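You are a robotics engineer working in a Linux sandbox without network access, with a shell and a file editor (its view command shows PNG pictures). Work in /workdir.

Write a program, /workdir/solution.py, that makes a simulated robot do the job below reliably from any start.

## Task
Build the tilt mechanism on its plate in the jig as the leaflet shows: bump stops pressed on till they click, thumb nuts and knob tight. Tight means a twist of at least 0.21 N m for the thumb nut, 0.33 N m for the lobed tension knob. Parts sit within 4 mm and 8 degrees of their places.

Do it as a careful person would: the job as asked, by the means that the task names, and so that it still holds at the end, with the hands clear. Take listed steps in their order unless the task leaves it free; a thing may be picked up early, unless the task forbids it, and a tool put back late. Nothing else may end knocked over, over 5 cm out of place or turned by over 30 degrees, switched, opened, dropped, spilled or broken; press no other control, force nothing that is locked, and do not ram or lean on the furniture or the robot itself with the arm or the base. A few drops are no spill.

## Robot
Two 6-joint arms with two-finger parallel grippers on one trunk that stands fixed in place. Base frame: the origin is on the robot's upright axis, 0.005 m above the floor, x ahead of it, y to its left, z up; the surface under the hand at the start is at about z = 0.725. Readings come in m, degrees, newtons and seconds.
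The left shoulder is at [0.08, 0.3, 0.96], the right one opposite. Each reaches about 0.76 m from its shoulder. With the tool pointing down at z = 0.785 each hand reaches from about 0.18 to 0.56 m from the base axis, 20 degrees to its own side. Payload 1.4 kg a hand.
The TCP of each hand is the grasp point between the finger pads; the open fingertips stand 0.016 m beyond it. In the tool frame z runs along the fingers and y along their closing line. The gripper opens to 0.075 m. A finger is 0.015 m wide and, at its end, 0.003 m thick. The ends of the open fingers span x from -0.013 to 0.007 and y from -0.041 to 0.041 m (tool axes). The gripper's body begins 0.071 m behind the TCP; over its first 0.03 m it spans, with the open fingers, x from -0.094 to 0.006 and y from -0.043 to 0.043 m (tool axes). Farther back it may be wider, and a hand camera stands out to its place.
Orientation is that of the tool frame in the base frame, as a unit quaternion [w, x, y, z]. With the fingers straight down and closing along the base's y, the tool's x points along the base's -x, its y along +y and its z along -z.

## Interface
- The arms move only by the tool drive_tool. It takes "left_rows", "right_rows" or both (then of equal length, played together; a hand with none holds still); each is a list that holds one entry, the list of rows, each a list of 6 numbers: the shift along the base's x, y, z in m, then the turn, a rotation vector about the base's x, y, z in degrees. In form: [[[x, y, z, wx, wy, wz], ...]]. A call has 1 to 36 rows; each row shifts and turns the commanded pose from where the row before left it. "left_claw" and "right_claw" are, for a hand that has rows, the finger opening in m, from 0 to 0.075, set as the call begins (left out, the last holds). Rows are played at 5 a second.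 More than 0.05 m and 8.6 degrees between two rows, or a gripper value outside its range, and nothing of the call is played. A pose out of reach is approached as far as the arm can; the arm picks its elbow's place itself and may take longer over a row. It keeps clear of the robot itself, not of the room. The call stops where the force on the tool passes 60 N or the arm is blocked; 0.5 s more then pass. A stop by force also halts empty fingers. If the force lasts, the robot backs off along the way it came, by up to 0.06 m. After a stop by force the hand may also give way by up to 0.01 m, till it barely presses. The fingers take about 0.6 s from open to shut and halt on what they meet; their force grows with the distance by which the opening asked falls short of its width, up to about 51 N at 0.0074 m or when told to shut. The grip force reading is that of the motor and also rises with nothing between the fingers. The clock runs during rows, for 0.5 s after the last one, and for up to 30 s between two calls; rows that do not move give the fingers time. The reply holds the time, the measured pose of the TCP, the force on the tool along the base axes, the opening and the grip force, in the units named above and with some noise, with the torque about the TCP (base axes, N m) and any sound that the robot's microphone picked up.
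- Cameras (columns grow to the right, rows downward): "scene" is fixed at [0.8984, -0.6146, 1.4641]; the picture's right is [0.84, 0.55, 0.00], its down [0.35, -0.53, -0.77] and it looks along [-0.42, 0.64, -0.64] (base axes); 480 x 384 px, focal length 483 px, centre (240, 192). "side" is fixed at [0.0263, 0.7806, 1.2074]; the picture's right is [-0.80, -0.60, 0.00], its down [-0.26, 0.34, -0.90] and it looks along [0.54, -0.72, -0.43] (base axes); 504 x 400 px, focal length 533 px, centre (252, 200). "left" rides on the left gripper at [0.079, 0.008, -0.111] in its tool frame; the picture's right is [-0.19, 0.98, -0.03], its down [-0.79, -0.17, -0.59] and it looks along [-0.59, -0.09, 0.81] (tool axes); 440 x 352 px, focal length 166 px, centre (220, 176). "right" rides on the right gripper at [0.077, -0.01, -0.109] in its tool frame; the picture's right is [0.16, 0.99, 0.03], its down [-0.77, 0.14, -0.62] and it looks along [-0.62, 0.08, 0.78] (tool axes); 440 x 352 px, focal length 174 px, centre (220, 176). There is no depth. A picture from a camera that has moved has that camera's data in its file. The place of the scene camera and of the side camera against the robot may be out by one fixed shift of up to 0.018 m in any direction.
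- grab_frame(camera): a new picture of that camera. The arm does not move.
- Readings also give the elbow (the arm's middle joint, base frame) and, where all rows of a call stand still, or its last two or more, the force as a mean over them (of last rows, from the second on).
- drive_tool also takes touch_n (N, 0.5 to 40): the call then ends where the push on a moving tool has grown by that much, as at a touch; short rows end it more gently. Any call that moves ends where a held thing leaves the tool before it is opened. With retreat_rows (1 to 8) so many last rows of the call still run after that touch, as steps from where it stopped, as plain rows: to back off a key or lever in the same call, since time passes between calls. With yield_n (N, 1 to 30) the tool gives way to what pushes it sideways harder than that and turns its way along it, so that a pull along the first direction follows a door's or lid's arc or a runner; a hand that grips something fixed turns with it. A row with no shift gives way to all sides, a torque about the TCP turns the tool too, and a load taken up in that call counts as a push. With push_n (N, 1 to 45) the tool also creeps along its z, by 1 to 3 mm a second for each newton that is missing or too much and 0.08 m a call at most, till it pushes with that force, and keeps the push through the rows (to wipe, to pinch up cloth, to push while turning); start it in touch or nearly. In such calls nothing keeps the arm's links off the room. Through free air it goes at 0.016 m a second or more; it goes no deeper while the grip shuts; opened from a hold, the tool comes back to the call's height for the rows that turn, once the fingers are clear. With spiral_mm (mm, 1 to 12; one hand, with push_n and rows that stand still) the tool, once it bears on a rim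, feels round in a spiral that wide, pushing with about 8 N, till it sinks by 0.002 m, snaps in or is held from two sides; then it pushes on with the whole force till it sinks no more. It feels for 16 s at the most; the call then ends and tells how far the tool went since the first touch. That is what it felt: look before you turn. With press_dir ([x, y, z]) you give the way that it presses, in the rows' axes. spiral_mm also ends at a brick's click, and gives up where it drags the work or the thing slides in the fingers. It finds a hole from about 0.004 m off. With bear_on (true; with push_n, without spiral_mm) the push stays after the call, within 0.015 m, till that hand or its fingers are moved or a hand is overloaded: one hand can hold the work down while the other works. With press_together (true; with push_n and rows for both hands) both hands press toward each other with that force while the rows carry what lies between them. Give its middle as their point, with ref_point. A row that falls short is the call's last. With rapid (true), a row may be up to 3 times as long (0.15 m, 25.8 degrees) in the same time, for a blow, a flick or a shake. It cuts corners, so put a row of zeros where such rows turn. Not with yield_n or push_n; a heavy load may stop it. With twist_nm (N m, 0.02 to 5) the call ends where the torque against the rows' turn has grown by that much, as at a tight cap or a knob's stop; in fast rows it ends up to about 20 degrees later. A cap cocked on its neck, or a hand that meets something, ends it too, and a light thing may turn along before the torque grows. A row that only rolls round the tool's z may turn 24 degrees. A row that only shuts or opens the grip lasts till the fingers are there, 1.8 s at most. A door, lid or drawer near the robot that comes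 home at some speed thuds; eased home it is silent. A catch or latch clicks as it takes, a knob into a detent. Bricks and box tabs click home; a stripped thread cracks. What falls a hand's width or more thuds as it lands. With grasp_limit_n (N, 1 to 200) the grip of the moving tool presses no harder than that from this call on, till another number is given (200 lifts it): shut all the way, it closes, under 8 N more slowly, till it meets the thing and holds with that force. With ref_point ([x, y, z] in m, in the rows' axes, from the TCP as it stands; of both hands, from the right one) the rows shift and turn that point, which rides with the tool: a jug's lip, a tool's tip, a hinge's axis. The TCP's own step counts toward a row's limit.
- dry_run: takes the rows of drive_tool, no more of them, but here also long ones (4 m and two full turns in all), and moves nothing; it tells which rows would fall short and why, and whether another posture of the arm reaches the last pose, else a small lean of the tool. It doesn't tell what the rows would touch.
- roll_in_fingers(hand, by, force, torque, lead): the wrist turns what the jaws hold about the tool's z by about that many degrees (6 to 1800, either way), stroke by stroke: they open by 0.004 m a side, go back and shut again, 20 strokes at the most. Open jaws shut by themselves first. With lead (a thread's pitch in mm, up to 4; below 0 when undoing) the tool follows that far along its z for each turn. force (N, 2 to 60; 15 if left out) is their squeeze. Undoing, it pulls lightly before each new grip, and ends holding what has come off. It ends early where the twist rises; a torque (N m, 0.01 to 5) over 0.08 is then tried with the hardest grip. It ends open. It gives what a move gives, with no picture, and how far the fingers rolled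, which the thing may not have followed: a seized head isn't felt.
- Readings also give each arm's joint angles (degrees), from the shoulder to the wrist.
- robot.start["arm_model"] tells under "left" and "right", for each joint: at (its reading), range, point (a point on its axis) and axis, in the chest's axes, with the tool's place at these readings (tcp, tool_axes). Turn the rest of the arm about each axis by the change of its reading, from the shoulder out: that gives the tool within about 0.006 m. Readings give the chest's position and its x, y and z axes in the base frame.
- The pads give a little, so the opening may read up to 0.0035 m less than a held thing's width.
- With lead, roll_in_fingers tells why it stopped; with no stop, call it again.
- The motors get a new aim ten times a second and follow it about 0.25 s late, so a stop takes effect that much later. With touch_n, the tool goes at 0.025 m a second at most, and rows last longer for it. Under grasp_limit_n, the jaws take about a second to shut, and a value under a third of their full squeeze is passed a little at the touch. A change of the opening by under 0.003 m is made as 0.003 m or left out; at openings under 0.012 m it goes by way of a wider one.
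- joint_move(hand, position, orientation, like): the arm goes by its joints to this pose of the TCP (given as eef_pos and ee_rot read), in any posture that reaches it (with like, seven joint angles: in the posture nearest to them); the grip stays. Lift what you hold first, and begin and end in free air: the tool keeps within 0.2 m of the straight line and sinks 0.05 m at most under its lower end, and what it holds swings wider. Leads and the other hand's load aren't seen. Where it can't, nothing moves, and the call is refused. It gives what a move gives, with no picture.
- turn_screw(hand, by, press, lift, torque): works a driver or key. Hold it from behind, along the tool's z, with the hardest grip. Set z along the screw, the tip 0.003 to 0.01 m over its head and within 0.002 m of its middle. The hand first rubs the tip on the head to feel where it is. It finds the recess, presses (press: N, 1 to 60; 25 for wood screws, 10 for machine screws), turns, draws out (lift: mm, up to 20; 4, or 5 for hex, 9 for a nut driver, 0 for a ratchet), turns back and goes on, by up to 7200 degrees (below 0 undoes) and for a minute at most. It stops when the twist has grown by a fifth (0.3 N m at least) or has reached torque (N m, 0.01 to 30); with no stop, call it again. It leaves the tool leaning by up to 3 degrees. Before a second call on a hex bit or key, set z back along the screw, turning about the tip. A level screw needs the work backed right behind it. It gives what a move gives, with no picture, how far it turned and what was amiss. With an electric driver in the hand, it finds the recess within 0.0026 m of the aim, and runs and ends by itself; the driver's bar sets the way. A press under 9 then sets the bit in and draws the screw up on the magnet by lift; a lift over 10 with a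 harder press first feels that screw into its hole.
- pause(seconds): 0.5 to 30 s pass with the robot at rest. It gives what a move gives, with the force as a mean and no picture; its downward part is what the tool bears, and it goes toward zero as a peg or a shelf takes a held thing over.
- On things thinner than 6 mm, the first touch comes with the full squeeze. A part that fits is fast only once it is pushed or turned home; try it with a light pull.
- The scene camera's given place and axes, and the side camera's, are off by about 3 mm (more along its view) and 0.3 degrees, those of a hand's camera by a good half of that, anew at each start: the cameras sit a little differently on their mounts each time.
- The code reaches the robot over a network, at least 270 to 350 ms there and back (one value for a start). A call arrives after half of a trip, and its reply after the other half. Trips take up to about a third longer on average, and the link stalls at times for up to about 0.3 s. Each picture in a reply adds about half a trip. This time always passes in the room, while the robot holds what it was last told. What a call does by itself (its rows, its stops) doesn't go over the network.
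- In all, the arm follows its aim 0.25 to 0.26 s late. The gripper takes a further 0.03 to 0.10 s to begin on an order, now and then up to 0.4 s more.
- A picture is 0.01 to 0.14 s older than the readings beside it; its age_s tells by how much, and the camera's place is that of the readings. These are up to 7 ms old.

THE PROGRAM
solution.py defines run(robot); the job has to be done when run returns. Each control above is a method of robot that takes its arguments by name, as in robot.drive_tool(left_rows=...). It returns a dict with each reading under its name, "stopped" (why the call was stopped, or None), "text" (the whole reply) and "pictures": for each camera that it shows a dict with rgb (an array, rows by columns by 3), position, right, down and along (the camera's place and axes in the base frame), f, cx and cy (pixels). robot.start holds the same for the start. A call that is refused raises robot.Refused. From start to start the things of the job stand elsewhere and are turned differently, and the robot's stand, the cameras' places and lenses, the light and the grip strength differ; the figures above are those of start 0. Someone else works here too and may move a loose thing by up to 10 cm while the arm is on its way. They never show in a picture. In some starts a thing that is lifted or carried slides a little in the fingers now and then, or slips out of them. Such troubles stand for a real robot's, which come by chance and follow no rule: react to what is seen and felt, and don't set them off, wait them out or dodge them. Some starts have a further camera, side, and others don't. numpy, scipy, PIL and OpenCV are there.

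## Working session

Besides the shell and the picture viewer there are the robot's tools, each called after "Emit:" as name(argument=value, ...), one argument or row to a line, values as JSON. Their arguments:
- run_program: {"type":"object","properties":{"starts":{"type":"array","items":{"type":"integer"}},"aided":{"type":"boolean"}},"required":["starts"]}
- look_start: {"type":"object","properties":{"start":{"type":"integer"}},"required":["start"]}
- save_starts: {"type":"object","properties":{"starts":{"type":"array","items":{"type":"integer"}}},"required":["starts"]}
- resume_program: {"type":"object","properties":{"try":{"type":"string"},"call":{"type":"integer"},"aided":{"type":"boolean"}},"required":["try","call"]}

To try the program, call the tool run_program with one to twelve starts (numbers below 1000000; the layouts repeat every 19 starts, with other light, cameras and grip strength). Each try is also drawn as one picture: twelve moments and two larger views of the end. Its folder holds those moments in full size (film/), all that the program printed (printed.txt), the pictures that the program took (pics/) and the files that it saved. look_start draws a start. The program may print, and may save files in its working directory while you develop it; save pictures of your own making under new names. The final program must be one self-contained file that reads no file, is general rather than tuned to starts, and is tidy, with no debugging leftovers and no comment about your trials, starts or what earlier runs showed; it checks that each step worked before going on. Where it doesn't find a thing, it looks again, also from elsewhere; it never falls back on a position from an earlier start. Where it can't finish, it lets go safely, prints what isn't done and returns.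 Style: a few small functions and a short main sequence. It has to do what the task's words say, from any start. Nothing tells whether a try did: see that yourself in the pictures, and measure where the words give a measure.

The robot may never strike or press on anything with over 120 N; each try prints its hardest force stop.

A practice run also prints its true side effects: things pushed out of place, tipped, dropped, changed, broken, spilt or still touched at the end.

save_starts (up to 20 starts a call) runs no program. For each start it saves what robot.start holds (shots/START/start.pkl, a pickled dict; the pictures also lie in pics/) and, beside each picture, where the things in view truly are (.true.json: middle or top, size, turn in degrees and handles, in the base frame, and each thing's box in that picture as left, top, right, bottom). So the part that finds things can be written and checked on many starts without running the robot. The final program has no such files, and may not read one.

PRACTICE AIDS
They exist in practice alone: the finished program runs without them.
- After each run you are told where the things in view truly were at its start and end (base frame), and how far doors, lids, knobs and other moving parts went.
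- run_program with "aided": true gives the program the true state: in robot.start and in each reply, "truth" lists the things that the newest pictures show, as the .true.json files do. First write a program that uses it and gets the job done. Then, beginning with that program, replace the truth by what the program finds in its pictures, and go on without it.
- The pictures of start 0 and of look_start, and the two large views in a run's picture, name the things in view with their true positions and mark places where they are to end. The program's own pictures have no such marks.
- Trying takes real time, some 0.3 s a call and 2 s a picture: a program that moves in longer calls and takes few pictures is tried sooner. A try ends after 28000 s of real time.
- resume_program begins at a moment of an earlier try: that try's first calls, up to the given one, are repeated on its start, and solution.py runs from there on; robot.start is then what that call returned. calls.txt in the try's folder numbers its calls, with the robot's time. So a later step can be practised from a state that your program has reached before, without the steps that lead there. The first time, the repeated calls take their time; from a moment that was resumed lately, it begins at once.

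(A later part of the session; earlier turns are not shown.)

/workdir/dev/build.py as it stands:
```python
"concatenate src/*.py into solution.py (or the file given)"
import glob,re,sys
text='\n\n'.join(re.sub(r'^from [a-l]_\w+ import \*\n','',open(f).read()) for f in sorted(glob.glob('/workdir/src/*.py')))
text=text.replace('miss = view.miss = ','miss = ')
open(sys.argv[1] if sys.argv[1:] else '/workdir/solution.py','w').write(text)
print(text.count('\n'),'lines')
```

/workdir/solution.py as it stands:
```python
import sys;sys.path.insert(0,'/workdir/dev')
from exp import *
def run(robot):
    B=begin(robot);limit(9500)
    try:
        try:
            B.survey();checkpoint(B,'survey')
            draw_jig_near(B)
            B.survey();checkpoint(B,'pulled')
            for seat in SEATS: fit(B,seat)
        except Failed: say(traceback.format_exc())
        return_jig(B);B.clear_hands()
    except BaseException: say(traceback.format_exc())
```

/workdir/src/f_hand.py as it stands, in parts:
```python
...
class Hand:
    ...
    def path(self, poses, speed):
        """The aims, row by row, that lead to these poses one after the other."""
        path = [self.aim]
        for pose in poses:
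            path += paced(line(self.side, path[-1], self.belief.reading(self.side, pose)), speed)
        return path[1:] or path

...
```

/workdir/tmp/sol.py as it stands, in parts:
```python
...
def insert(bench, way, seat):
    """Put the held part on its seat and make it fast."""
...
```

Emit:
run_program(
  starts=[39,41,42,44,46,48,49,56,72,74],
)

```text
start 39: the program ran to its end; ended at 2808 s after 1138 calls; force stops 0; side effects: none; picture: runs/027_start39/film.png
truly, at the start (base frame, m): saddle bush middle [0.549, 0.166, 0.752], turned 137.0 degrees; saddle bush middle [0.423, 0.182, 0.752], turned -71.0 degrees; pivot pin middle [0.481, 0.292, 0.759], turned 94.0 degrees; small spring middle [0.567, 0.196, 0.749], turned -120.0 degrees; height lever rod middle [0.541, 0.35, 0.759], turned -86.0 degrees; spacer sleeve middle [0.492, 0.203, 0.756], turned -3.0 degrees; spacer sleeve middle [0.5, 0.159, 0.756], turned -175.0 degrees; spacer sleeve middle [0.692, 0.024, 0.756], turned -56.0 degrees; spacer sleeve middle [0.704, -0.084, 0.756], turned -104.0 degrees; mechanism cover middle [0.552, -0.248, 0.767], turned 92.0 degrees; tension spring middle [0.649, 0.051, 0.76], turned -95.0 degrees; thrust disc middle [0.635, -0.196, 0.751], turned -86.0 degrees; bump stop middle [0.647, 0.311, 0.749], turned -69.0 degrees; bump stop middle [0.54, 0.266, 0.749], turned -106.0 degrees; thumb nut middle [0.438, -0.177, 0.748], turned 10.0 degrees; thumb nut middle [0.46, -0.147, 0.748], turned 126.0 degrees
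truly, at the end (base frame, m): saddle bush middle [0.535, 0.022, 0.756], turned 90.0 degrees; saddle bush middle [0.479, 0.02, 0.756], turned -89.0 degrees; pivot pin middle [0.506, 0.021, 0.759], turned 91.0 degrees; height lever rod middle [0.553, 0.059, 0.761], turned -89.0 degrees; spacer sleeve middle [0.532, 0.1, 0.759], turned 12.0 degrees; spacer sleeve middle [0.48, 0.099, 0.759], turned -160.0 degrees; spacer sleeve middle [0.535, -0.058, 0.759], turned -48.0 degrees; spacer sleeve middle [0.482, -0.058, 0.759], turned 50.0 degrees; mechanism cover middle [0.508, 0.022, 0.787], turned -89.0 degrees; tension spring middle [0.507, -0.013, 0.796], turned 112.0 degrees; thrust disc middle [0.507, -0.012, 0.818], turned 111.0 degrees; bump stop middle [0.536, -0.012, 0.755], turned 120.0 degrees; bump stop middle [0.48, -0.013, 0.755], turned 61.0 degrees; thumb nut middle [0.48, 0.099, 0.783], turned -30.0 degrees; thumb nut middle [0.532, 0.1, 0.783], turned -53.0 degrees; thumb nut middle [0.535, -0.057, 0.783], turned 124.0 degrees

start 41: the program ran to its end; ended at 3032 s after 1223 calls; force stops 0; side effects: none; picture: runs/027_start41/film.png
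truly, at the start (base frame, m): saddle bush middle [0.481, 0.227, 0.746], turned -160.0 degrees; saddle bush middle [0.403, 0.153, 0.746], turned 166.0 degrees; pivot pin middle [0.481, 0.326, 0.753], turned 88.0 degrees; small spring middle [0.683, 0.346, 0.742], turned -148.0 degrees; height lever rod middle [0.549, 0.381, 0.753], turned -92.0 degrees; spacer sleeve middle [0.672, 0.288, 0.749], turned 96.0 degrees; spacer sleeve middle [0.553, 0.236, 0.749], turned 38.0 degrees; spacer sleeve middle [0.638, 0.173, 0.749], turned -70.0 degrees; spacer sleeve middle [0.634, 0.082, 0.749], turned -102.0 degrees; mechanism cover middle [0.508, -0.223, 0.761], turned 88.0 degrees; tension spring middle [0.67, -0.126, 0.754], turned 106.0 degrees; thrust disc middle [0.594, -0.196, 0.745], turned -92.0 degrees; bump stop middle [0.379, 0.197, 0.733], turned -169.0 degrees; bump stop middle [0.422, 0.261, 0.743], turned 134.0 degrees; thumb nut middle [0.4, 0.004, 0.741], turned 102.0 degrees; thumb nut middle [0.38, -0.127, 0.729], turned -12.0 degrees
truly, at the end (base frame, m): saddle bush middle [0.464, 0.038, 0.751], turned 88.0 degrees; saddle bush middle [0.523, 0.035, 0.751], turned -92.0 degrees; pivot pin middle [0.494, 0.037, 0.755], turned 88.0 degrees; small spring middle [0.495, 0.064, 0.746], turned -59.0 degrees; height lever rod middle [0.542, 0.074, 0.755], turned -93.0 degrees; spacer sleeve middle [0.525, 0.117, 0.753], turned 104.0 degrees; spacer sleeve middle [0.518, -0.046, 0.753], turned -41.0 degrees; spacer sleeve middle [0.463, -0.045, 0.753], turned -90.0 degrees; spacer sleeve middle [0.47, 0.12, 0.753], turned 11.0 degrees; mechanism cover middle [0.493, 0.037, 0.783], turned -92.0 degrees; tension spring middle [0.493, 0.0, 0.791],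 turned -38.0 degrees; thrust disc middle [0.492, 0.001, 0.815], turned 117.0 degrees; bump stop middle [0.521, 0.0, 0.749], turned 178.0 degrees; bump stop middle [0.463, 0.002, 0.749], turned -167.0 degrees; thumb nut middle [0.524, 0.117, 0.778], turned 80.0 degrees; thumb nut middle [0.469, 0.119, 0.778], turned 149.0 degrees
Trying anew: the small spring lies otherwise than thought.

start 42: the program ran to its end; ended at 2761 s after 1105 calls; force stops 0; side effects: none; picture: runs/027_start42/film.png
truly, at the start (base frame, m): saddle bush middle [0.427, 0.203, 0.752], turned 29.0 degrees; saddle bush middle [0.403, 0.155, 0.752], turned -93.0 degrees; pivot pin middle [0.471, 0.299, 0.76], turned -90.0 degrees; small spring middle [0.407, 0.086, 0.749], turned 146.0 degrees; height lever rod middle [0.536, 0.356, 0.76], turned -90.0 degrees; spacer sleeve middle [0.377, 0.238, 0.745], turned 29.0 degrees; spacer sleeve middle [0.531, 0.187, 0.756], turned -46.0 degrees; spacer sleeve middle [0.66, 0.183, 0.756], turned 113.0 degrees; spacer sleeve middle [0.621, -0.055, 0.756], turned 167.0 degrees; mechanism cover middle [0.494, -0.239, 0.768], turned 96.0 degrees; tension spring middle [0.646, 0.08, 0.761], turned -90.0 degrees; thrust disc middle [0.598, -0.219, 0.751], turned -90.0 degrees; bump stop middle [0.442, 0.152, 0.749], turned 142.0 degrees; bump stop middle [0.628, 0.268, 0.749], turned 161.0 degrees; thumb nut middle [0.399, -0.161, 0.748], turned 67.0 degrees; thumb nut middle [0.381, -0.029, 0.736], turned -133.0 degrees
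truly, at the end (base frame, m): saddle bush middle [0.463, 0.015, 0.758], turned 90.0 degrees; saddle bush middle [0.522, 0.016, 0.758], turned -89.0 degrees; pivot pin middle [0.492, 0.016, 0.762], turned -90.0 degrees; small spring middle [0.492, 0.042, 0.753], turned -24.0 degrees; height lever rod middle [0.54, 0.055, 0.762], turned -89.0 degrees; spacer sleeve middle [0.466, -0.067, 0.76], turned 21.0 degrees; spacer sleeve middle [0.465, 0.097, 0.76], turned 14.0 degrees; spacer sleeve middle [0.519, 0.098, 0.76], turned -34.0 degrees; spacer sleeve middle [0.521, -0.066, 0.76], turned 179.0 degrees; mechanism cover middle [0.492, 0.015, 0.789], turned -90.0 degrees; tension spring middle [0.492, -0.021, 0.798], turned -25.0 degrees; thrust disc middle [0.492, -0.021, 0.822], turned -163.0 degrees; bump stop middle [0.463, -0.02, 0.756], turned -18.0 degrees; bump stop middle [0.522, -0.02, 0.756], turned -44.0 degrees; thumb nut middle [0.464, 0.097, 0.785], turned -33.0 degrees; thumb nut middle [0.519, 0.098, 0.785], turned -167.0 degrees

start 44: the program ran to its end; ended at 2658 s after 1083 calls; force stops 0; side effects: none; picture: runs/027_start44/film.png
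truly, at the start (base frame, m): saddle bush middle [0.64, 0.251, 0.758], turned -172.0 degrees; saddle bush middle [0.554, 0.21, 0.758], turned -155.0 degrees; pivot pin middle [0.467, 0.295, 0.766], turned -87.0 degrees; small spring middle [0.414, 0.079, 0.754], turned 49.0 degrees; height lever rod middle [0.53, 0.355, 0.766], turned -87.0 degrees; spacer sleeve middle [0.528, 0.164, 0.762], turned -139.0 degrees; spacer sleeve middle [0.416, 0.215, 0.762], turned -55.0 degrees; spacer sleeve middle [0.621, 0.204, 0.762], turned 35.0 degrees; spacer sleeve middle [0.646, 0.178, 0.762], turned 143.0 degrees; mechanism cover middle [0.525, -0.236, 0.773], turned 95.0 degrees; tension spring middle [0.681, 0.088, 0.767], turned 172.0 degrees; thrust disc middle [0.624, -0.214, 0.757], turned -87.0 degrees; bump stop middle [0.406, 0.16, 0.755], turned 142.0 degrees; bump stop middle [0.666, 0.29, 0.755], turned -163.0 degrees; thumb nut middle [0.444, -0.18, 0.753], turned -3.0 degrees; thumb nut middle [0.418, -0.106, 0.753], turned 141.0 degrees
truly, at the end (base frame, m): saddle bush middle [0.468, 0.012, 0.762], turned -89.0 degrees; saddle bush middle [0.526, 0.014, 0.762], turned -89.0 degrees; pivot pin middle [0.497, 0.013, 0.766], turned -88.0 degrees; small spring middle [0.496, 0.04, 0.758], turned 74.0 degrees; height lever rod middle [0.542, 0.053, 0.768], turned -89.0 degrees; spacer sleeve middle [0.471, -0.069, 0.766], turned 7.0 degrees; spacer sleeve middle [0.469, 0.094, 0.766], turned 21.0 degrees; spacer sleeve middle [0.523, 0.095, 0.766], turned -129.0 degrees; spacer sleeve middle [0.526, -0.068, 0.766], turned -52.0 degrees; mechanism cover middle [0.498, 0.014, 0.795], turned -89.0 degrees; tension spring middle [0.498, -0.023, 0.803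], turned 95.0 degrees; thrust disc middle [0.498, -0.021, 0.827], turned -148.0 degrees; bump stop middle [0.527, -0.021, 0.761], turned 13.0 degrees; bump stop middle [0.469, -0.022, 0.761], turned -42.0 degrees; thumb nut middle [0.469, 0.095, 0.79], turned 30.0 degrees; thumb nut middle [0.523, 0.096, 0.79], turned -155.0 degrees

start 46: the program ran to its end; ended at 3297 s after 1258 calls; force stops 0; side effects: none; picture: runs/027_start46/film.png
truly, at the start (base frame, m): saddle bush middle [0.686, 0.198, 0.759], turned 73.0 degrees; saddle bush middle [0.565, 0.167, 0.759], turned 55.0 degrees; pivot pin middle [0.494, 0.227, 0.766], turned 83.0 degrees; small spring middle [0.588, 0.195, 0.755], turned -179.0 degrees; height lever rod middle [0.565, 0.274, 0.766], turned -97.0 degrees; spacer sleeve middle [0.474, 0.084, 0.762], turned -154.0 degrees; spacer sleeve middle [0.609, 0.21, 0.762], turned 150.0 degrees; spacer sleeve middle [0.677, 0.106, 0.762], turned -20.0 degrees; spacer sleeve middle [0.651, 0.077, 0.762], turned -121.0 degrees; mechanism cover middle [0.469, -0.278, 0.774], turned 81.0 degrees; tension spring middle [0.62, -0.038, 0.767], turned -129.0 degrees; thrust disc middle [0.557, -0.289, 0.758], turned -97.0 degrees; bump stop middle [0.374, -0.004, 0.744], turned -60.0 degrees; bump stop middle [0.71, 0.151, 0.744], turned 29.0 degrees; thumb nut middle [0.379, -0.188, 0.754], turned -173.0 degrees; thumb nut middle [0.383, -0.1, 0.754], turned -122.0 degrees
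truly, at the end (base frame, m): saddle bush middle [0.448, -0.042, 0.762], turned 83.0 degrees; saddle bush middle [0.505, -0.049, 0.762], turned 83.0 degrees; pivot pin middle [0.476, -0.046, 0.766], turned 83.0 degrees; height lever rod middle [0.527, -0.013, 0.768], turned -97.0 degrees; spacer sleeve middle [0.44, -0.122, 0.766], turned 1.0 degrees; spacer sleeve middle [0.513, 0.031, 0.766], turned -16.0 degrees; spacer sleeve middle [0.461, 0.037, 0.766], turned 158.0 degrees; spacer sleeve middle [0.493, -0.128, 0.766], turned 61.0 degrees; mechanism cover middle [0.477, -0.045, 0.795], turned -98.0 degrees; tension spring middle [0.472, -0.081, 0.803], turned -68.0 degrees; thrust disc middle [0.472, -0.08, 0.826], turned 114.0 degrees; bump stop middle [0.444, -0.076, 0.762], turned 13.0 degrees; thumb nut middle [0.46, 0.037, 0.79], turned -135.0 degrees; thumb nut middle [0.513, 0.03, 0.79], turned 112.0 degrees; thumb nut middle [0.44, -0.122, 0.79], turned -130.0 degrees; thumb nut middle [0.493, -0.128, 0.79], turned 107.0 degrees
Trying anew: the bump stop lies otherwise than thought.

start 48: the program ran to its end; ended at 1831 s after 954 calls; force stops 0; side effects: tm nut1 on the floor; picture: runs/027_start48/film.png
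truly, at the start (base frame, m): saddle bush middle [0.564, 0.186, 0.753], turned 153.0 degrees; saddle bush middle [0.429, -0.018, 0.737], turned 165.0 degrees; pivot pin middle [0.49, 0.309, 0.76], turned -85.0 degrees; small spring middle [0.636, 0.332, 0.749], turned 135.0 degrees; height lever rod middle [0.547, 0.369, 0.76], turned -85.0 degrees; spacer sleeve middle [0.497, 0.263, 0.756], turned 77.0 degrees; spacer sleeve middle [0.624, 0.273, 0.756], turned 4.0 degrees; spacer sleeve middle [0.665, 0.231, 0.756], turned 78.0 degrees; spacer sleeve middle [0.668, -0.012, 0.756], turned 53.0 degrees; mechanism cover middle [0.551, -0.207, 0.768], turned 101.0 degrees; tension spring middle [0.719, -0.097, 0.761], turned 24.0 degrees; thrust disc middle [0.656, -0.172, 0.752], turned -85.0 degrees; bump stop middle [0.44, 0.161, 0.75], turned -143.0 degrees; bump stop middle [0.462, 0.246, 0.75], turned 159.0 degrees; thumb nut middle [0.445, 0.077, 0.748], turned 76.0 degrees; thumb nut middle [0.444, -0.171, 0.737], turned 96.0 degrees
truly, at the end (base frame, m): saddle bush middle [0.568, 0.05, 0.758], turned -86.0 degrees; saddle bush middle [0.25, -0.033, 0.737], turned -178.0 degrees; pivot pin middle [0.487, 0.316, 0.76], turned -86.0 degrees; small spring middle [0.636, 0.335, 0.749], turned 133.0 degrees; height lever rod middle [0.547, 0.374, 0.76], turned -86.0 degrees; spacer sleeve middle [0.493, 0.27, 0.756], turned 75.0 degrees; spacer sleeve middle [0.619, 0.276, 0.756], turned 2.0 degrees; spacer sleeve middle [0.659, 0.233, 0.756], turned 76.0 degrees; spacer sleeve middle [0.654, -0.01, 0.756], turned 51.0 degrees; mechanism cover middle [0.533, -0.201, 0.768], turned 100.0 degrees; tension spring middle [0.703, -0.096, 0.761], turned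 23.0 degrees; thrust disc middle [0.637, -0.17, 0.752], turned -86.0 degrees; bump stop middle [0.57, 0.016, 0.756], turned -63.0 degrees; bump stop middle [0.515, 0.013, 0.756], turned 23.0 degrees; thumb nut middle [0.434, 0.086, 0.748], turned 75.0 degrees; thumb nut middle [-0.37, -0.027, 0.007], turned -155.0 degrees

start 49: the program ran to its end; ended at 3054 s after 1190 calls; force stops 0; side effects: none; picture: runs/027_start49/film.png
truly, at the start (base frame, m): saddle bush middle [0.678, 0.283, 0.75], turned 78.0 degrees; saddle bush middle [0.395, 0.137, 0.75], turned 51.0 degrees; pivot pin middle [0.47, 0.362, 0.758], turned 90.0 degrees; small spring middle [0.414, 0.212, 0.747], turned 20.0 degrees; height lever rod middle [0.536, 0.418, 0.758], turned -90.0 degrees; spacer sleeve middle [0.652, 0.328, 0.754], turned -148.0 degrees; spacer sleeve middle [0.546, 0.241, 0.754], turned 0.0 degrees; spacer sleeve middle [0.635, 0.169, 0.754], turned -73.0 degrees; spacer sleeve middle [0.65, -0.071, 0.754], turned -135.0 degrees; mechanism cover middle [0.515, -0.166, 0.766], turned -112.0 degrees; tension spring middle [0.625, 0.21, 0.759], turned 158.0 degrees; thrust disc middle [0.597, -0.158, 0.749], turned 117.0 degrees; bump stop middle [0.379, 0.183, 0.735], turned -32.0 degrees; bump stop middle [0.45, 0.259, 0.747], turned -152.0 degrees; thumb nut middle [0.392, -0.061, 0.746], turned -173.0 degrees; thumb nut middle [0.437, -0.16, 0.746], turned -143.0 degrees
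truly, at the end (base frame, m): saddle bush middle [0.515, 0.073, 0.754], turned 90.0 degrees; pivot pin middle [0.486, 0.073, 0.758], turned 90.0 degrees; height lever rod middle [0.533, 0.112, 0.76], turned -91.0 degrees; spacer sleeve middle [0.514, 0.155, 0.758], turned 64.0 degrees; spacer sleeve middle [0.459, 0.155, 0.758], turned 14.0 degrees; spacer sleeve middle [0.513, -0.009, 0.758], turned 113.0 degrees; spacer sleeve middle [0.458, -0.009, 0.758], turned -118.0 degrees; mechanism cover middle [0.486, 0.074, 0.787], turned -91.0 degrees; tension spring middle [0.486, 0.039, 0.796], turned -53.0 degrees; thrust disc middle [0.486, 0.038, 0.82], turned -32.0 degrees; bump stop middle [0.515, 0.038, 0.754], turned 111.0 degrees; bump stop middle [0.456, 0.038, 0.754], turned 89.0 degrees; thumb nut middle [0.459, 0.156, 0.783], turned 62.0 degrees; thumb nut middle [0.513, -0.009, 0.783], turned 85.0 degrees; thumb nut middle [0.458, -0.009, 0.783], turned 159.0 degrees; thumb nut middle [0.514, 0.155, 0.783], turned -31.0 degrees
Trying anew: the bump stop lies otherwise than thought.

start 56: the program ran to its end; ended at 2876 s after 1141 calls; force stops 0; side effects: none; picture: runs/027_start56/film.png
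truly, at the start (base frame, m): saddle bush middle [0.346, 0.046, 0.749], turned 167.0 degrees; saddle bush middle [0.376, -0.141, 0.76], turned -137.0 degrees; pivot pin middle [0.457, 0.231, 0.768], turned -91.0 degrees; small spring middle [0.642, 0.178, 0.756], turned -108.0 degrees; height lever rod middle [0.525, 0.287, 0.768], turned -91.0 degrees; spacer sleeve middle [0.491, 0.081, 0.764], turned -58.0 degrees; spacer sleeve middle [0.52, 0.217, 0.764], turned 172.0 degrees; spacer sleeve middle [0.674, -0.108, 0.752], turned 31.0 degrees; spacer sleeve middle [0.596, 0.045, 0.764], turned -102.0 degrees; mechanism cover middle [0.476, -0.308, 0.776], turned 66.0 degrees; tension spring middle [0.63, -0.068, 0.769], turned 4.0 degrees; thrust disc middle [0.574, -0.294, 0.759], turned -91.0 degrees; bump stop middle [0.61, 0.191, 0.757], turned 97.0 degrees; bump stop middle [0.387, 0.132, 0.757], turned -128.0 degrees; thumb nut middle [0.356, -0.192, 0.744], turned -154.0 degrees; thumb nut middle [0.393, -0.25, 0.755], turned -161.0 degrees
truly, at the end (base frame, m): saddle bush middle [0.44, -0.051, 0.764], turned 88.0 degrees; saddle bush middle [0.499, -0.053, 0.764], turned -92.0 degrees; pivot pin middle [0.469, -0.052, 0.768], turned -91.0 degrees; small spring middle [0.47, -0.024, 0.76], turned -161.0 degrees; height lever rod middle [0.519, -0.014, 0.77], turned -92.0 degrees; spacer sleeve middle [0.439, -0.134, 0.768], turned -84.0 degrees; spacer sleeve middle [0.444, 0.031, 0.768], turned 90.0 degrees; spacer sleeve middle [0.499, 0.03, 0.768], turned 30.0 degrees; spacer sleeve middle [0.495, -0.136, 0.768], turned 33.0 degrees; mechanism cover middle [0.47, -0.051, 0.797], turned -92.0 degrees; tension spring middle [0.468, -0.088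, 0.806], turned -6.0 degrees; thrust disc middle [0.468, -0.087, 0.83], turned 119.0 degrees; bump stop middle [0.498, -0.088, 0.763], turned -28.0 degrees; bump stop middle [0.439, -0.087, 0.763], turned -162.0 degrees; thumb nut middle [0.5, 0.03, 0.793], turned -31.0 degrees; thumb nut middle [0.444, 0.031, 0.793], turned 93.0 degrees

start 72: the program ran to its end; ended at 2715 s after 1075 calls; force stops 0; side effects: none; picture: runs/027_start72/film.png
truly, at the start (base frame, m): saddle bush middle [0.616, 0.308, 0.743], turned -88.0 degrees; saddle bush middle [0.406, 0.189, 0.743], turned -101.0 degrees; pivot pin middle [0.455, 0.31, 0.75], turned 95.0 degrees; small spring middle [0.646, 0.339, 0.739], turned 148.0 degrees; height lever rod middle [0.515, 0.371, 0.75], turned -85.0 degrees; spacer sleeve middle [0.428, 0.267, 0.747], turned 47.0 degrees; spacer sleeve middle [0.562, 0.324, 0.747], turned 54.0 degrees; spacer sleeve middle [0.629, 0.207, 0.747], turned 16.0 degrees; spacer sleeve middle [0.64, 0.256, 0.747], turned -102.0 degrees; mechanism cover middle [0.539, -0.2, 0.758], turned -78.0 degrees; tension spring middle [0.647, -0.024, 0.751], turned -94.0 degrees; thrust disc middle [0.627, -0.186, 0.742], turned -85.0 degrees; bump stop middle [0.488, 0.211, 0.74], turned 134.0 degrees; bump stop middle [0.4, 0.152, 0.74], turned -64.0 degrees; thumb nut middle [0.439, -0.208, 0.738], turned 119.0 degrees; thumb nut middle [0.698, -0.263, 0.738], turned 165.0 degrees
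truly, at the end (base frame, m): saddle bush middle [0.47, 0.029, 0.747], turned -85.0 degrees; saddle bush middle [0.527, 0.034, 0.747], turned -85.0 degrees; pivot pin middle [0.498, 0.032, 0.75], turned 95.0 degrees; small spring middle [0.496, 0.058, 0.743], turned 94.0 degrees; height lever rod middle [0.541, 0.074, 0.752], turned -85.0 degrees; spacer sleeve middle [0.466, 0.11, 0.75], turned -33.0 degrees; spacer sleeve middle [0.519, 0.114, 0.75], turned 120.0 degrees; spacer sleeve middle [0.478, -0.051, 0.75], turned -21.0 degrees; spacer sleeve middle [0.532, -0.046, 0.75], turned -148.0 degrees; mechanism cover middle [0.499, 0.032, 0.779], turned -85.0 degrees; tension spring middle [0.503, -0.003, 0.788], turned 103.0 degrees; thrust disc middle [0.502, -0.003, 0.811], turned -160.0 degrees; bump stop middle [0.53, 0.0, 0.746], turned 159.0 degrees; bump stop middle [0.473, -0.005, 0.746], turned 157.0 degrees; thumb nut middle [0.519, 0.114, 0.775], turned 130.0 degrees; thumb nut middle [0.532, -0.047, 0.775], turned 126.0 degrees

start 74: the program ran to its end; ended at 2812 s after 1126 calls; force stops 0; side effects: none; picture: runs/027_start74/film.png
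truly, at the start (base frame, m): saddle bush middle [0.383, 0.07, 0.741], turned -154.0 degrees; saddle bush middle [0.428, 0.167, 0.753], turned -155.0 degrees; pivot pin middle [0.481, 0.198, 0.76], turned 87.0 degrees; height lever rod middle [0.549, 0.25, 0.76], turned -93.0 degrees; spacer sleeve middle [0.668, 0.155, 0.757], turned -129.0 degrees; spacer sleeve middle [0.437, 0.081, 0.757], turned -40.0 degrees; spacer sleeve middle [0.615, -0.076, 0.757], turned 25.0 degrees; spacer sleeve middle [0.663, -0.068, 0.757], turned 179.0 degrees; mechanism cover middle [0.487, -0.357, 0.768], turned 126.0 degrees; tension spring middle [0.579, -0.275, 0.761], turned -48.0 degrees; thrust disc middle [0.58, -0.318, 0.752], turned -93.0 degrees; bump stop middle [0.561, 0.171, 0.75], turned -89.0 degrees; bump stop middle [0.672, 0.241, 0.75], turned 118.0 degrees; thumb nut middle [0.648, -0.358, 0.748], turned -17.0 degrees; thumb nut middle [0.369, -0.146, 0.737], turned 75.0 degrees; thumb nut middle [0.322, -0.452, 0.737], turned -90.0 degrees
truly, at the end (base frame, m): saddle bush middle [0.515, -0.083, 0.757], turned -93.0 degrees; saddle bush middle [0.458, -0.079, 0.757], turned -94.0 degrees; pivot pin middle [0.488, -0.081, 0.76], turned 86.0 degrees; height lever rod middle [0.535, -0.046, 0.762], turned -94.0 degrees; spacer sleeve middle [0.519, -0.003, 0.76], turned -115.0 degrees; spacer sleeve middle [0.466, 0.001, 0.76], turned -38.0 degrees; spacer sleeve middle [0.455, -0.16, 0.76], turned 17.0 degrees; spacer sleeve middle [0.509, -0.164, 0.76], turned 128.0 degrees; mechanism cover middle [0.487, -0.081, 0.789], turned -94.0 degrees; tension spring middle [0.485, -0.115, 0.798], turned 160.0 degrees; thrust disc middle [0.485, -0.116, 0.821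], turned 148.0 degrees; bump stop middle [0.456, -0.114, 0.756], turned 3.0 degrees; bump stop middle [0.513, -0.118, 0.756], turned -39.0 degrees; thumb nut middle [0.508, -0.164, 0.785], turned 107.0 degrees; thumb nut middle [0.455, -0.16, 0.785], turned 76.0 degrees; thumb nut middle [0.519, -0.002, 0.785], turned -155.0 degrees
```

```bash
cd /workdir && python3 dev/build.py; dev/sm 027 | sed -E 's/ s[0-9]+@[0-9]+//g' | grep . | cut -c1-1500
```

```text
2026 lines
027_start39 S survey@54 a a a a a S pulled@249 a a a | cpu 115 rss 326 | 1138  2808 r cross 13r [-260.7 -468.9  202.9] err [ 1.6 -0.2  0.7 -0.1 -0.1 -0.1] F [ 4. -2.  0.] ga 
027_start41 S survey@57 a a a a a [154 small spring lies otherwise than thought] a S pulled@268 a a | cpu 118 rss 324 | 1223  3031 r cross 12r [-206.5 -484.8  194.6] err [ 0.8 -2.7  0.9  0.2  0.1 -0.2] F [ 6. -2.  2.] ga 
027_start42 S survey@54 a a a a a S pulled@244 a a | cpu 113 rss 338 | 1105  2761 r cross 13r [-230.5 -445.8  192.2] err [ 1.8  0.1 -1.3 -0.  -0.  -0.1] F [ 2. -1.  1.] ga 
027_start44 S survey@54 a a a a S pulled@226 a | cpu 108 rss 333 | 1083  2658 r cross 13r [-240.3 -443.1  191.9] err [ 0.8  0.3 -2.   0.1  0.1  0.2] F [ 5. -2.  1.] ga 
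027_start46 S survey@57 a a a [117 bump stop lies otherwise than thought] a a S pulled@255 a a | cpu 130 rss 325 | 1258  3297 r cross 19r [-173.9 -426.6  198.3] err [ 2.6 -0.2 -0.6 -0.2 -0.4  0.2] F [ 3. -2.  1.] ga 
027_start48 S survey@54 a a a a a NONE S pulled@314 NONE S S NONE S S NONE S [883 saddle bush could not be fitted] THUD@902 THUD@903 | cpu 86 rss 338 |  954  1831 r cross 17r [-313.5 -483.   195.8] err [-2.6  2.3 -6.9  0.4  1.6  0.4] F [-2.  2. -2.] ga 
027_start49 S survey@57 a a a a [137 bump stop lies otherwise than thought] a S pulled@256 a | cpu 131 rss 324 | 1190  3054 r cross 13r [-217.2 -507.9  189.8] err [ 0.2  2.1 -2.7  0.2 -0.2  0. ] F [-4.  3. -2.] ga 
027_start56 S survey@56 a a a a a S pulled@249 a a a | cpu 137 rss 322 | 1141  2876 r cross 11r [-212.9 -388.7  191.2] err [ 0.9 -1.1 -0.2 -0.3 -0.3 -0.1] F [-4.  2. -1.] ga 
027_start72 S survey@54 a a S pulled@189 a a a | cpu 110 rss 334 | 1075  2715 r cross 13r [-262.8 -446.4  195.9] err [ 1.4 -1.1 -0.4  0.2 -0.   0.6] F [ 4. -3. -0.] ga 
027_start74 S survey@57 a a a a a a S pulled@266 a a | cpu 147 rss 339 | 1126  2811 r cross 11r [-222.2 -375.9  196.5] err [ 2.7  0.2 -0.  -0.2 -0.   0.5] F [ 1.  1. -1.] ga 
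```

View /workdir/runs/027_start48/film.png

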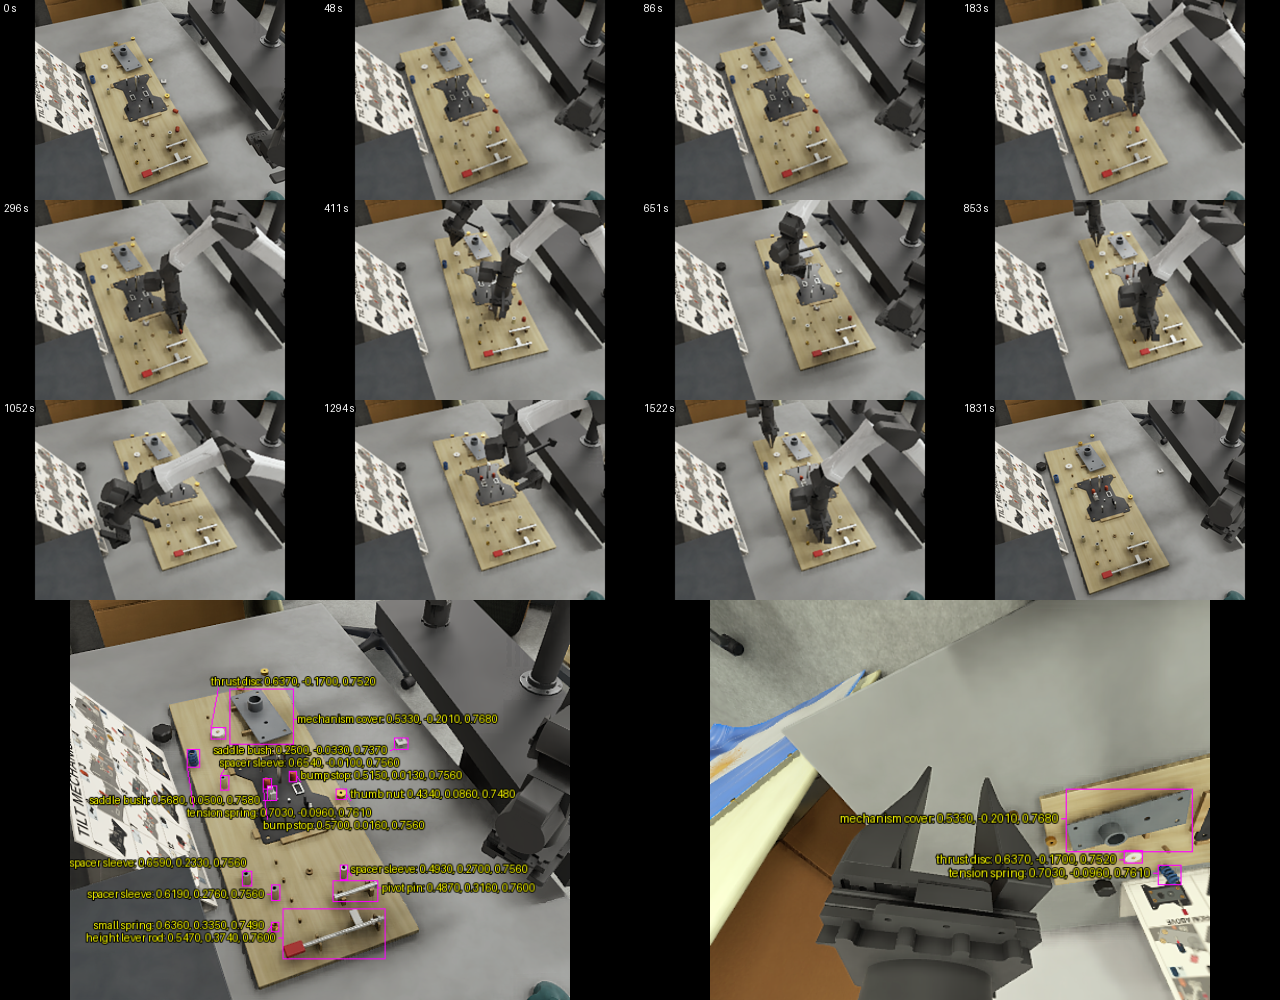

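```bash
cd /workdir && grep -E "found (bush|nut)|confirms|plan|make_room|> move_part|slide_jig|thud|survey|> fit" runs/027_start48/log.txt | cut -c1-150 | awk 'NR<=150'
```

```text
   0     0 > survey 
  54    85   found nut[-116.7 -420.1   -5.5] t3 h-2 s0.82
  54    85   found nut[-137.1 -212.7   -5.7] t1 h2 s0.75
  54    85   found nut[-110.7   52.3    6.1] t1 h5 s0.72
  54    85   found nut[ -12.6 -395.5    5.7] t1 h-3 s0.58
  54    85   found bush[-137.4  -48.    -6.7] t91 h-111 s0.60
  54    85   found bush[ 27.5 156.4  11.1] t2 h57 s0.53
  54    85 == checkpoint survey cpu 35 rss 332
  54    85   > move_part  nut[-137.1 -212.7   -5.7] t1 h2 s0.75
  54    85    < plan (Way(right c0.6 w22 at[-138. -213.    7.] lean4 hd0 ->[ -95. -350.    0.] t1) False)
  72   148   > move_part  stop[-108.5  142.4    7.6] t89 h-56 s0.68
  72   148    < plan (Way(left c0.8 w21 at[-109.  142.   19.] lean-1 hd34 ->[-85. 157.   8.] t90) False)
  92   192   > move_part  stop[-95.2 160.1   8. ] t90 h162 s0.59
  92   192    < plan (Way(left c3.7 w16 at[-101.  162.   18.] lean48 hd-18 ->[-96. 159.   1.] t6) False)
 110   230   > move_part  stop[-75.5 231.4   7.9] t89 h61 s0.68
 110   230    < plan (Way(left c1.2 w16 at[-75. 232.  19.] lean-0 hd-119 ->[-85. 218.   8.] t89) False)
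 128   266   > move_part  stop[-92.9 220.    7.7] t90 h168 s0.65
 128   266    < plan (Way(left c4.3 w16 at[-100.  221.   16.] lean56 hd-12 ->[-80. 249.   1.] t6) False)
 146   303   > move_part  bush[-137.4  -48.    -6.7] t91 h-111 s0.60
 146   303    < plan (Way(none) True)
 146   303  > slide_jig  ([372.   0.   0.] [398.   0.   0.])
 260   496 > survey 
 314   582   found nut[  76.7 -417.5   -6.3] t3 h1 s0.85
 314   582   found nut[ -90.  -350.     6.9] t0 h-3 s0.78
 314   582   found nut[-111.    52.7    6.2] t2 h0 s0.76
 314   582   found nut[ -11.  -394.9    6.5] t3 h3 s0.75
 314   582   found bush[-157.9  -38.7   -7. ] t92 h-89 s0.73
 314   582   found bush[ 29.  157.1  10.9] t1 h57 s0.47
 314   582 > fit  Seat(bump stop [ 30. -32.   4.])
 314   582  > move_part  stop[-97.2 159.5  11. ] t2 h8 s0.74 Seat(bump stop [ 30. -32.   4.])
 314   582   < plan (Way(right c0.7 w16 at[-97. 160.  19.] lean-0 hd-36 ->[ 30. -32.   4.] t0) True)
 353   705 > fit  Seat(bump stop [-30. -32.   4.])
 353   705  > move_part  stop[-80.4 247.3  10.9] t1 h-7 s0.74 Seat(bump stop [-30. -32.   4.])
 353   705   < plan (Way(left c0.8 w16 at[-80. 247.  19.] lean-0 hd84 ->[-30. -32.   4.] t0) True)
 379   766 > fit  Seat(saddle bush [30.  4.  4.])
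 379   766  > move_part  bush[ 29.  157.1  10.9] t1 h57 s0.47 Seat(saddle bush [30.  4.  4.])
 379   766   < plan (Way(left c0.2 w24 at[ 29. 158.  24.] lean4 hd-123 ->[30.  4.  4.] t0) True)
 403   816 > fit  Seat(saddle bush [-30.   4.   4.])
 403   816  > move_part  bush[-157.9  -38.7   -7. ] t92 h-89 s0.73 Seat(saddle bush [-30.   4.   4.])
 403   816   < plan (Way(none) True)
 403   816  > make_room  bush[-157.9  -38.7   -7. ] t92 h-89 s0.73
 403   816   > slide_jig  ([370.09  -2.28   0.  ] [398.   0.   0.])
 478   923  > survey 
 532  1010   > confirms  bush[  43.6 -411.1   -6.8] t90 h-90 s0.26
 534  1042   < confirms False
 534  1042   > confirms  bush[ -2.5 346.7   5.3] t90 h-89 s0.24
 537  1048   < confirms False
 537  1048   > confirms  bush[359.2 247.3  -6. ] t92 h5 s0.23
 539  1052   < confirms False
 539  1052    found nut[  66.  -418.8   -5.6] t2 h-1 s0.84
 539  1052    found nut[-110.8   52.6    6. ] t1 h2 s0.79
 539  1052    found nut[ -10.7 -394.9    6.4] t2 h7 s0.79
 539  1052    found nut[ -90.  -350.     6.6] t2 h-3 s0.77
 539  1052  > survey 
 592  1134    found nut[  65.9 -418.1   -5.6] t3 h-2 s0.85
 592  1134    found nut[ -89.8 -350.1    6.9] t1 h-4 s0.76
 592  1134    found nut[ -10.6 -394.8    6.5] t2 h-3 s0.75
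 592  1134    found nut[-110.7   52.4    5.7] t1 h0 s0.74
 592  1134    found bush[-169.3  -35.1   -6.7] t91 h-90 s0.71
 592  1134  > move_part  bush[-169.3  -35.1   -6.7] t91 h-90 s0.71 Seat(saddle bush [-30.   4.   4.])
 592  1134   < plan (Way(none) True)
 592  1134  > make_room  bush[-169.3  -35.1   -6.7] t91 h-90 s0.71
 592  1134   > slide_jig  ([370.07  -1.93   0.  ] [398.   0.   0.])
 652  1252  > survey 
 706  1339   > confirms  bush[360.5 213.2  -5.6] t89 h2 s0.25
 709  1376   < confirms False
 709  1376   > confirms  bush[ 389.5 -207.6   -1.2] t180 h166 s0.24
 712  1385   < confirms False
 712  1385    found nut[  64.1 -418.4   -5.9] t3 h1 s0.85
 712  1385    found nut[-111.1   52.4    6.1] t2 h1 s0.80
 712  1385    found nut[ -89.8 -350.2    6.8] t1 h2 s0.77
 712  1385    found nut[ -10.6 -394.7    6.2] t1 h2 s0.77
 712  1385  > survey 
 765  1468    found nut[  64.3 -418.6   -5.6] t1 h2 s0.85
 765  1468    found nut[-110.7   52.6    5.9] t1 h2 s0.79
 765  1468    found nut[ -10.7 -394.8    6.2] t2 h3 s0.77
 765  1468    found nut[ -89.7 -350.1    6.7] t1 h-3 s0.76
 765  1468    found bush[-171.1  -35.1   -7. ] t92 h-90 s0.70
 765  1468  > move_part  bush[-171.1  -35.1   -7. ] t92 h-90 s0.70 Seat(saddle bush [-30.   4.   4.])
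 765  1468   < plan (Way(none) True)
 765  1468  > make_room  bush[-171.1  -35.1   -7. ] t92 h-90 s0.70
 765  1468   > slide_jig  ([370.07  -1.91   0.  ] [398.   0.   0.])
 824  1585  > survey 
 878  1672   > confirms  bush[ -4.6 346.4   5.9] t91 h-93 s0.25
 881  1708   < confirms False
 881  1708   > confirms  bush[357.2 253.1  -5.3] t92 h3 s0.23
 883  1711   < confirms False
 883  1711    found nut[  61.  -419.5   -5.8] t4 h0 s0.85
 883  1711    found nut[ -89.4 -350.2    6.8] t1 h2 s0.77
 883  1711    found nut[-110.8   52.4    5.9] t1 h2 s0.75
 883  1711    found nut[ -10.2 -394.7    6.6] t2 h-9 s0.75
 883  1711  > slide_jig  ((534.46 30.50 4.23))
 902  1755    r drag_jig 5r [ -1.  -72.8  25.4] err [-16.5  -2.6  -0.3  -1.2   2.6   0. ] F [-9. -4.  8.] gap 5.5   heard: thud
 903  1756    l drag_jig 3r [ 61.9 223.   18.7] err [-9.  -3.9 -0.2 -0.6  1.4 -0.1] F [-9. -1.  3.] gap 13.4   heard: thud
```

```bash
cd /workdir && ls runs/027_start48/film; W=170 dev/lg 027_start48 883 912 | cut -c1-170; python3 - <<'E'
import sys;sys.path.insert(0,'/workdir/dev')
from data import *
F=sorted(glob.glob('runs/027_start48/film/*.png'));print(F)
ims=[cv2.resize(cv2.imread(f)[30:230,60:360],None,fx=2.5,fy=2.5) for f in (F[0],F[9],F[10],F[11])]
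cv2.imwrite('tmp/a.png',np.vstack([np.hstack(ims[:2]),np.hstack(ims[2:])]))
E
```

```text
00_0s.png
01_48s.png
02_86s.png
03_183s.png
04_296s.png
05_411s.png
06_651s.png
07_853s.png
08_1052s.png
09_1294s.png
10_1522s.png
11_1831s.png
 883 1711 < locate (0.31 [379.5 244.8 0.1] t89.3)
 883 1711 < confirms False
 883 1711 jig [407.49 -0.14 742.37 0.89 0.94]
 883 1711 found rod[29.2 354.3 17.7] t1 h-0 s0.95
 883 1711 found pin[-38.7 296 19.5] t0 h0 s0.53
 883 1711 found cover[-23.3 -261.3 27.3] t0 h-173 s0.79
 883 1711 found knob[365.2 -242.4 5.3] t0 h18 s0.84
 883 1711 found disc[90.5 -235.2 10.6] t1 h0 s1.70
 883 1711 found spring[165.9 -162 20.2] t3 h3 s0.67
 883 1711 found nut[61 -419.5 -5.8] t4 h0 s0.85
 883 1711 found nut[-89.4 -350.2 6.8] t1 h2 s0.77
 883 1711 found nut[-110.8 52.4 5.9] t1 h2 s0.75
 883 1711 found nut[-10.2 -394.7 6.6] t2 h-9 s0.75
 883 1711 found spring[122 305.7 7] t1 h1 s0.41
 883 1711 found sleeve[117.9 -65.3 15.4] t1 h-3 s1.03
 883 1711 found sleeve[100.3 243.8 15.7] t0 h2 s0.98
 883 1711 found sleeve[140.7 195.4 14.9] t0 h4 s0.98
 883 1711 found sleeve[-35.6 246.3 15.3] t1 h-3 s0.97
 883 1711 ! FAILED fit a saddle bush could not be fitted
 883 1711 > return_jig 
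 883 1711 > slide_jig ((534.46 30.50 4.23))
 883 1711 > peg_way left 
 883 1711 < peg_way Way(left c1.0 w12 at[20 215 19] lean-0 hd-108)
 883 1711 > peg_way right 
 883 1711 < peg_way Way(right c9.2 w12 at[-30 -80 24] lean16 hd12)
 884 1716 l cross 15r [-137.6 460.5 202.5] err [2 -0.7 -0.2 0.1 0 0] F [3 2 1] gap 80.0 
 884 1716 > grips_peg Way(left c1.0 w12 at[20 215 19] lean-0 hd-108)
 885 1723 l glide 28r [19 216.3 41.9] err [-1 1.3 -1.7 0 0.2 0.2] F [0 0 1] gap 35.6 D [0 0.1 0.1 -0.2 0.1 -0.1] 
 886 1723 look 112 [-0.78 0.97 0.9 0.08 -0.12 0.01]
 887 1726 l glide 9r [20.1 215 18.7] err [0.1 0 0.1 0 0 0.2] F [0 0 0] gap 35.6 D [0 0 0 -0.1 0 0] 
 888 1728 l go 4r [21.6 214.3 18.8] err [1.5 -0.6 0.5 -0.1 -0.5 0.2] F [0 0 0] gap 13.2 
 888 1728 < grips_peg True
 888 1728 > grips_peg Way(right c9.2 w12 at[-30 -80 24] lean16 hd12)
 889 1733 r glide 22r [-31.8 -80.3 48.9] err [-1.6 0.2 0.2 0 -0.1 -0.1] F [-1 -1 0] gap 30.3 D [0.1 -0.1 0 0 0 0.2] 
 890 1733 look 140 [-1.37 -0.14 0.11 0.05 0.15 0.07]
 891 1736 r glide 9r [-26 -77.5 30.1] err [4.2 3 6.4 0.6 -0.7 -0.1] F [0 0 2] gap 30.3 D [0 0.1 -0.3 0.1 -0.1 0] 
 892 1739 r glide 7r [-25.3 -77 30.1] err [4.8 3.5 6.4 0.9 -0.8 0.1] F [1 1 4] gap 30.3 D [0 0.4 -0.1 0 -0.1 0] 
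 893 1741 r glide 7r [-25.4 -77 29.3] err [4.7 3.4 5.6 0.9 -0.7 0.1] F [-3 -1 6] gap 30.3 D [0.1 0.8 0.2 0.1 0.2 0] 
 894 1743 r go 4r [-26.7 -79 25.7] err [3.3 1.5 2 0.1 -0.7 0] F [1 1 4] gap 5.5 
 894 1743 < grips_peg True
 894 1743 > drag_jig (left right) [135.9 30.5 0.1] t0.0
 895 1744 l drag_jig 1r [23.5 216.5 18.4] err [-2.1 1.2 -0.5 0.2 0 0] F [-11 2 3] gap 13.2 
 896 1745 r drag_jig 3r [-24.7 -81.4 25.6] err [-2.6 -3.3 -0.1 -0.4 0.2 -0.4] F [-4 -2 5] gap 5.5 
 897 1747 l drag_jig 3r [24.4 216.2 18.5] err [-9.5 -1.2 -0.4 0.2 1.3 -0.1] F [-4 -3 2] gap 13.2 
 898 1748 r drag_jig 3r [-23.3 -81.5 25.5] err [-10.6 -5.4 -0.2 -0.8 1.3 -0.1] F [-6 -3 7] gap 5.5 
 899 1750 l drag_jig 3r [26 216.4 18.2] err [-20.3 -4.2 -0.6 0.1 3.8 -0.2] F [-12 -1 4] gap 13.4 
 900 1752 r drag_jig 5r [-21.6 -81.4 25.4] err [-23 -8.2 -0.3 -1.7 4.4 0.1] F [-8 -3 9] gap 5.5 
 901 1753 l drag_jig 3r [60.8 222.5 19.1] err [2.2 -1.3 0.3 -0.3 -0.4 -0.6] F [-8 -1 1] gap 13.2 
 902 1755 r drag_jig 5r [-1 -72.8 25.4] err [-16.5 -2.6 -0.3 -1.2 2.6 0] F [-9 -4 8] gap 5.5 heard: thud
 903 1756 l drag_jig 3r [61.9 223 18.7] err [-9 -3.9 -0.2 -0.6 1.4 -0.1] F [-9 -1 3] gap 13.4 heard: thud
 904 1758 r drag_jig 5r [0.9 -73.3 25.3] err [-28.6 -6 -0.4 -1.8 4.9 0.3] F [-14 -6 9] gap 5.5 
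 905 1760 l drag_jig 3r [97.1 227.4 19.3] err [13.9 -2.6 0.4 -0.8 -2.9 -1] F [-7 0 0] gap 13.4 
 906 1762 r drag_jig 5r [22.7 -65.7 25.4] err [-20.9 -1.2 -0.4 -1.1 3.1 0.6] F [-12 -3 8] gap 5.3 
 907 1763 l drag_jig 3r [97.9 227.9 18.7] err [2.3 -5.3 -0.2 -0.8 -0.8 -0.7] F [-14 1 3] gap 13.4 
 908 1765 r drag_jig 5r [42.8 -63.5 25.6] err [-14.8 -2 -0.1 -0.9 2.3 0.2] F [-14 -4 7] gap 5.5 
 909 1766 l drag_jig 3r [107.6 232.9 18.5] err [-0.4 -3.4 -0.4 -0.4 -0.3 -0.1] F [-8 -1 3] gap 13.4 
 910 1768 r drag_jig 5r [71.6 -59.1 26.4] err [0 -0.5 0.7 -0.4 -0.4 -0.1] F [-13 -4 5] gap 5.5 
 911 1770 l drag_jig 3r [120.2 240.4 18.7] err [-0.1 1 -0.2 0.2 -0.4 0.4] F [-9 -2 3] gap 13.4 
 912 1772 r drag_jig 5r [73.8 -58.6 25.6] err [-11.9 -2.9 -0.2 -1.3 2.1 -0.1] F [-19 -8 8] gap 5.5 
['runs/027_start48/film/00_0s.png', 'runs/027_start48/film/01_48s.png', 'runs/027_start48/film/02_86s.png', 'runs/027_start48/film/03_183s.png', 'runs/027_start48/film/04_296s.png', 'runs/027_start48/film/05_411s.png', 'runs/027_start48/film/06_651s.png', 'runs/027_start48/film/07_853s.png', 'runs/027_start48/film/08_1052s.png', 'runs/027_start48/film/09_1294s.png', 'runs/027_start48/film/10_1522s.png', 'runs/027_start48/film/11_1831s.png']
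```

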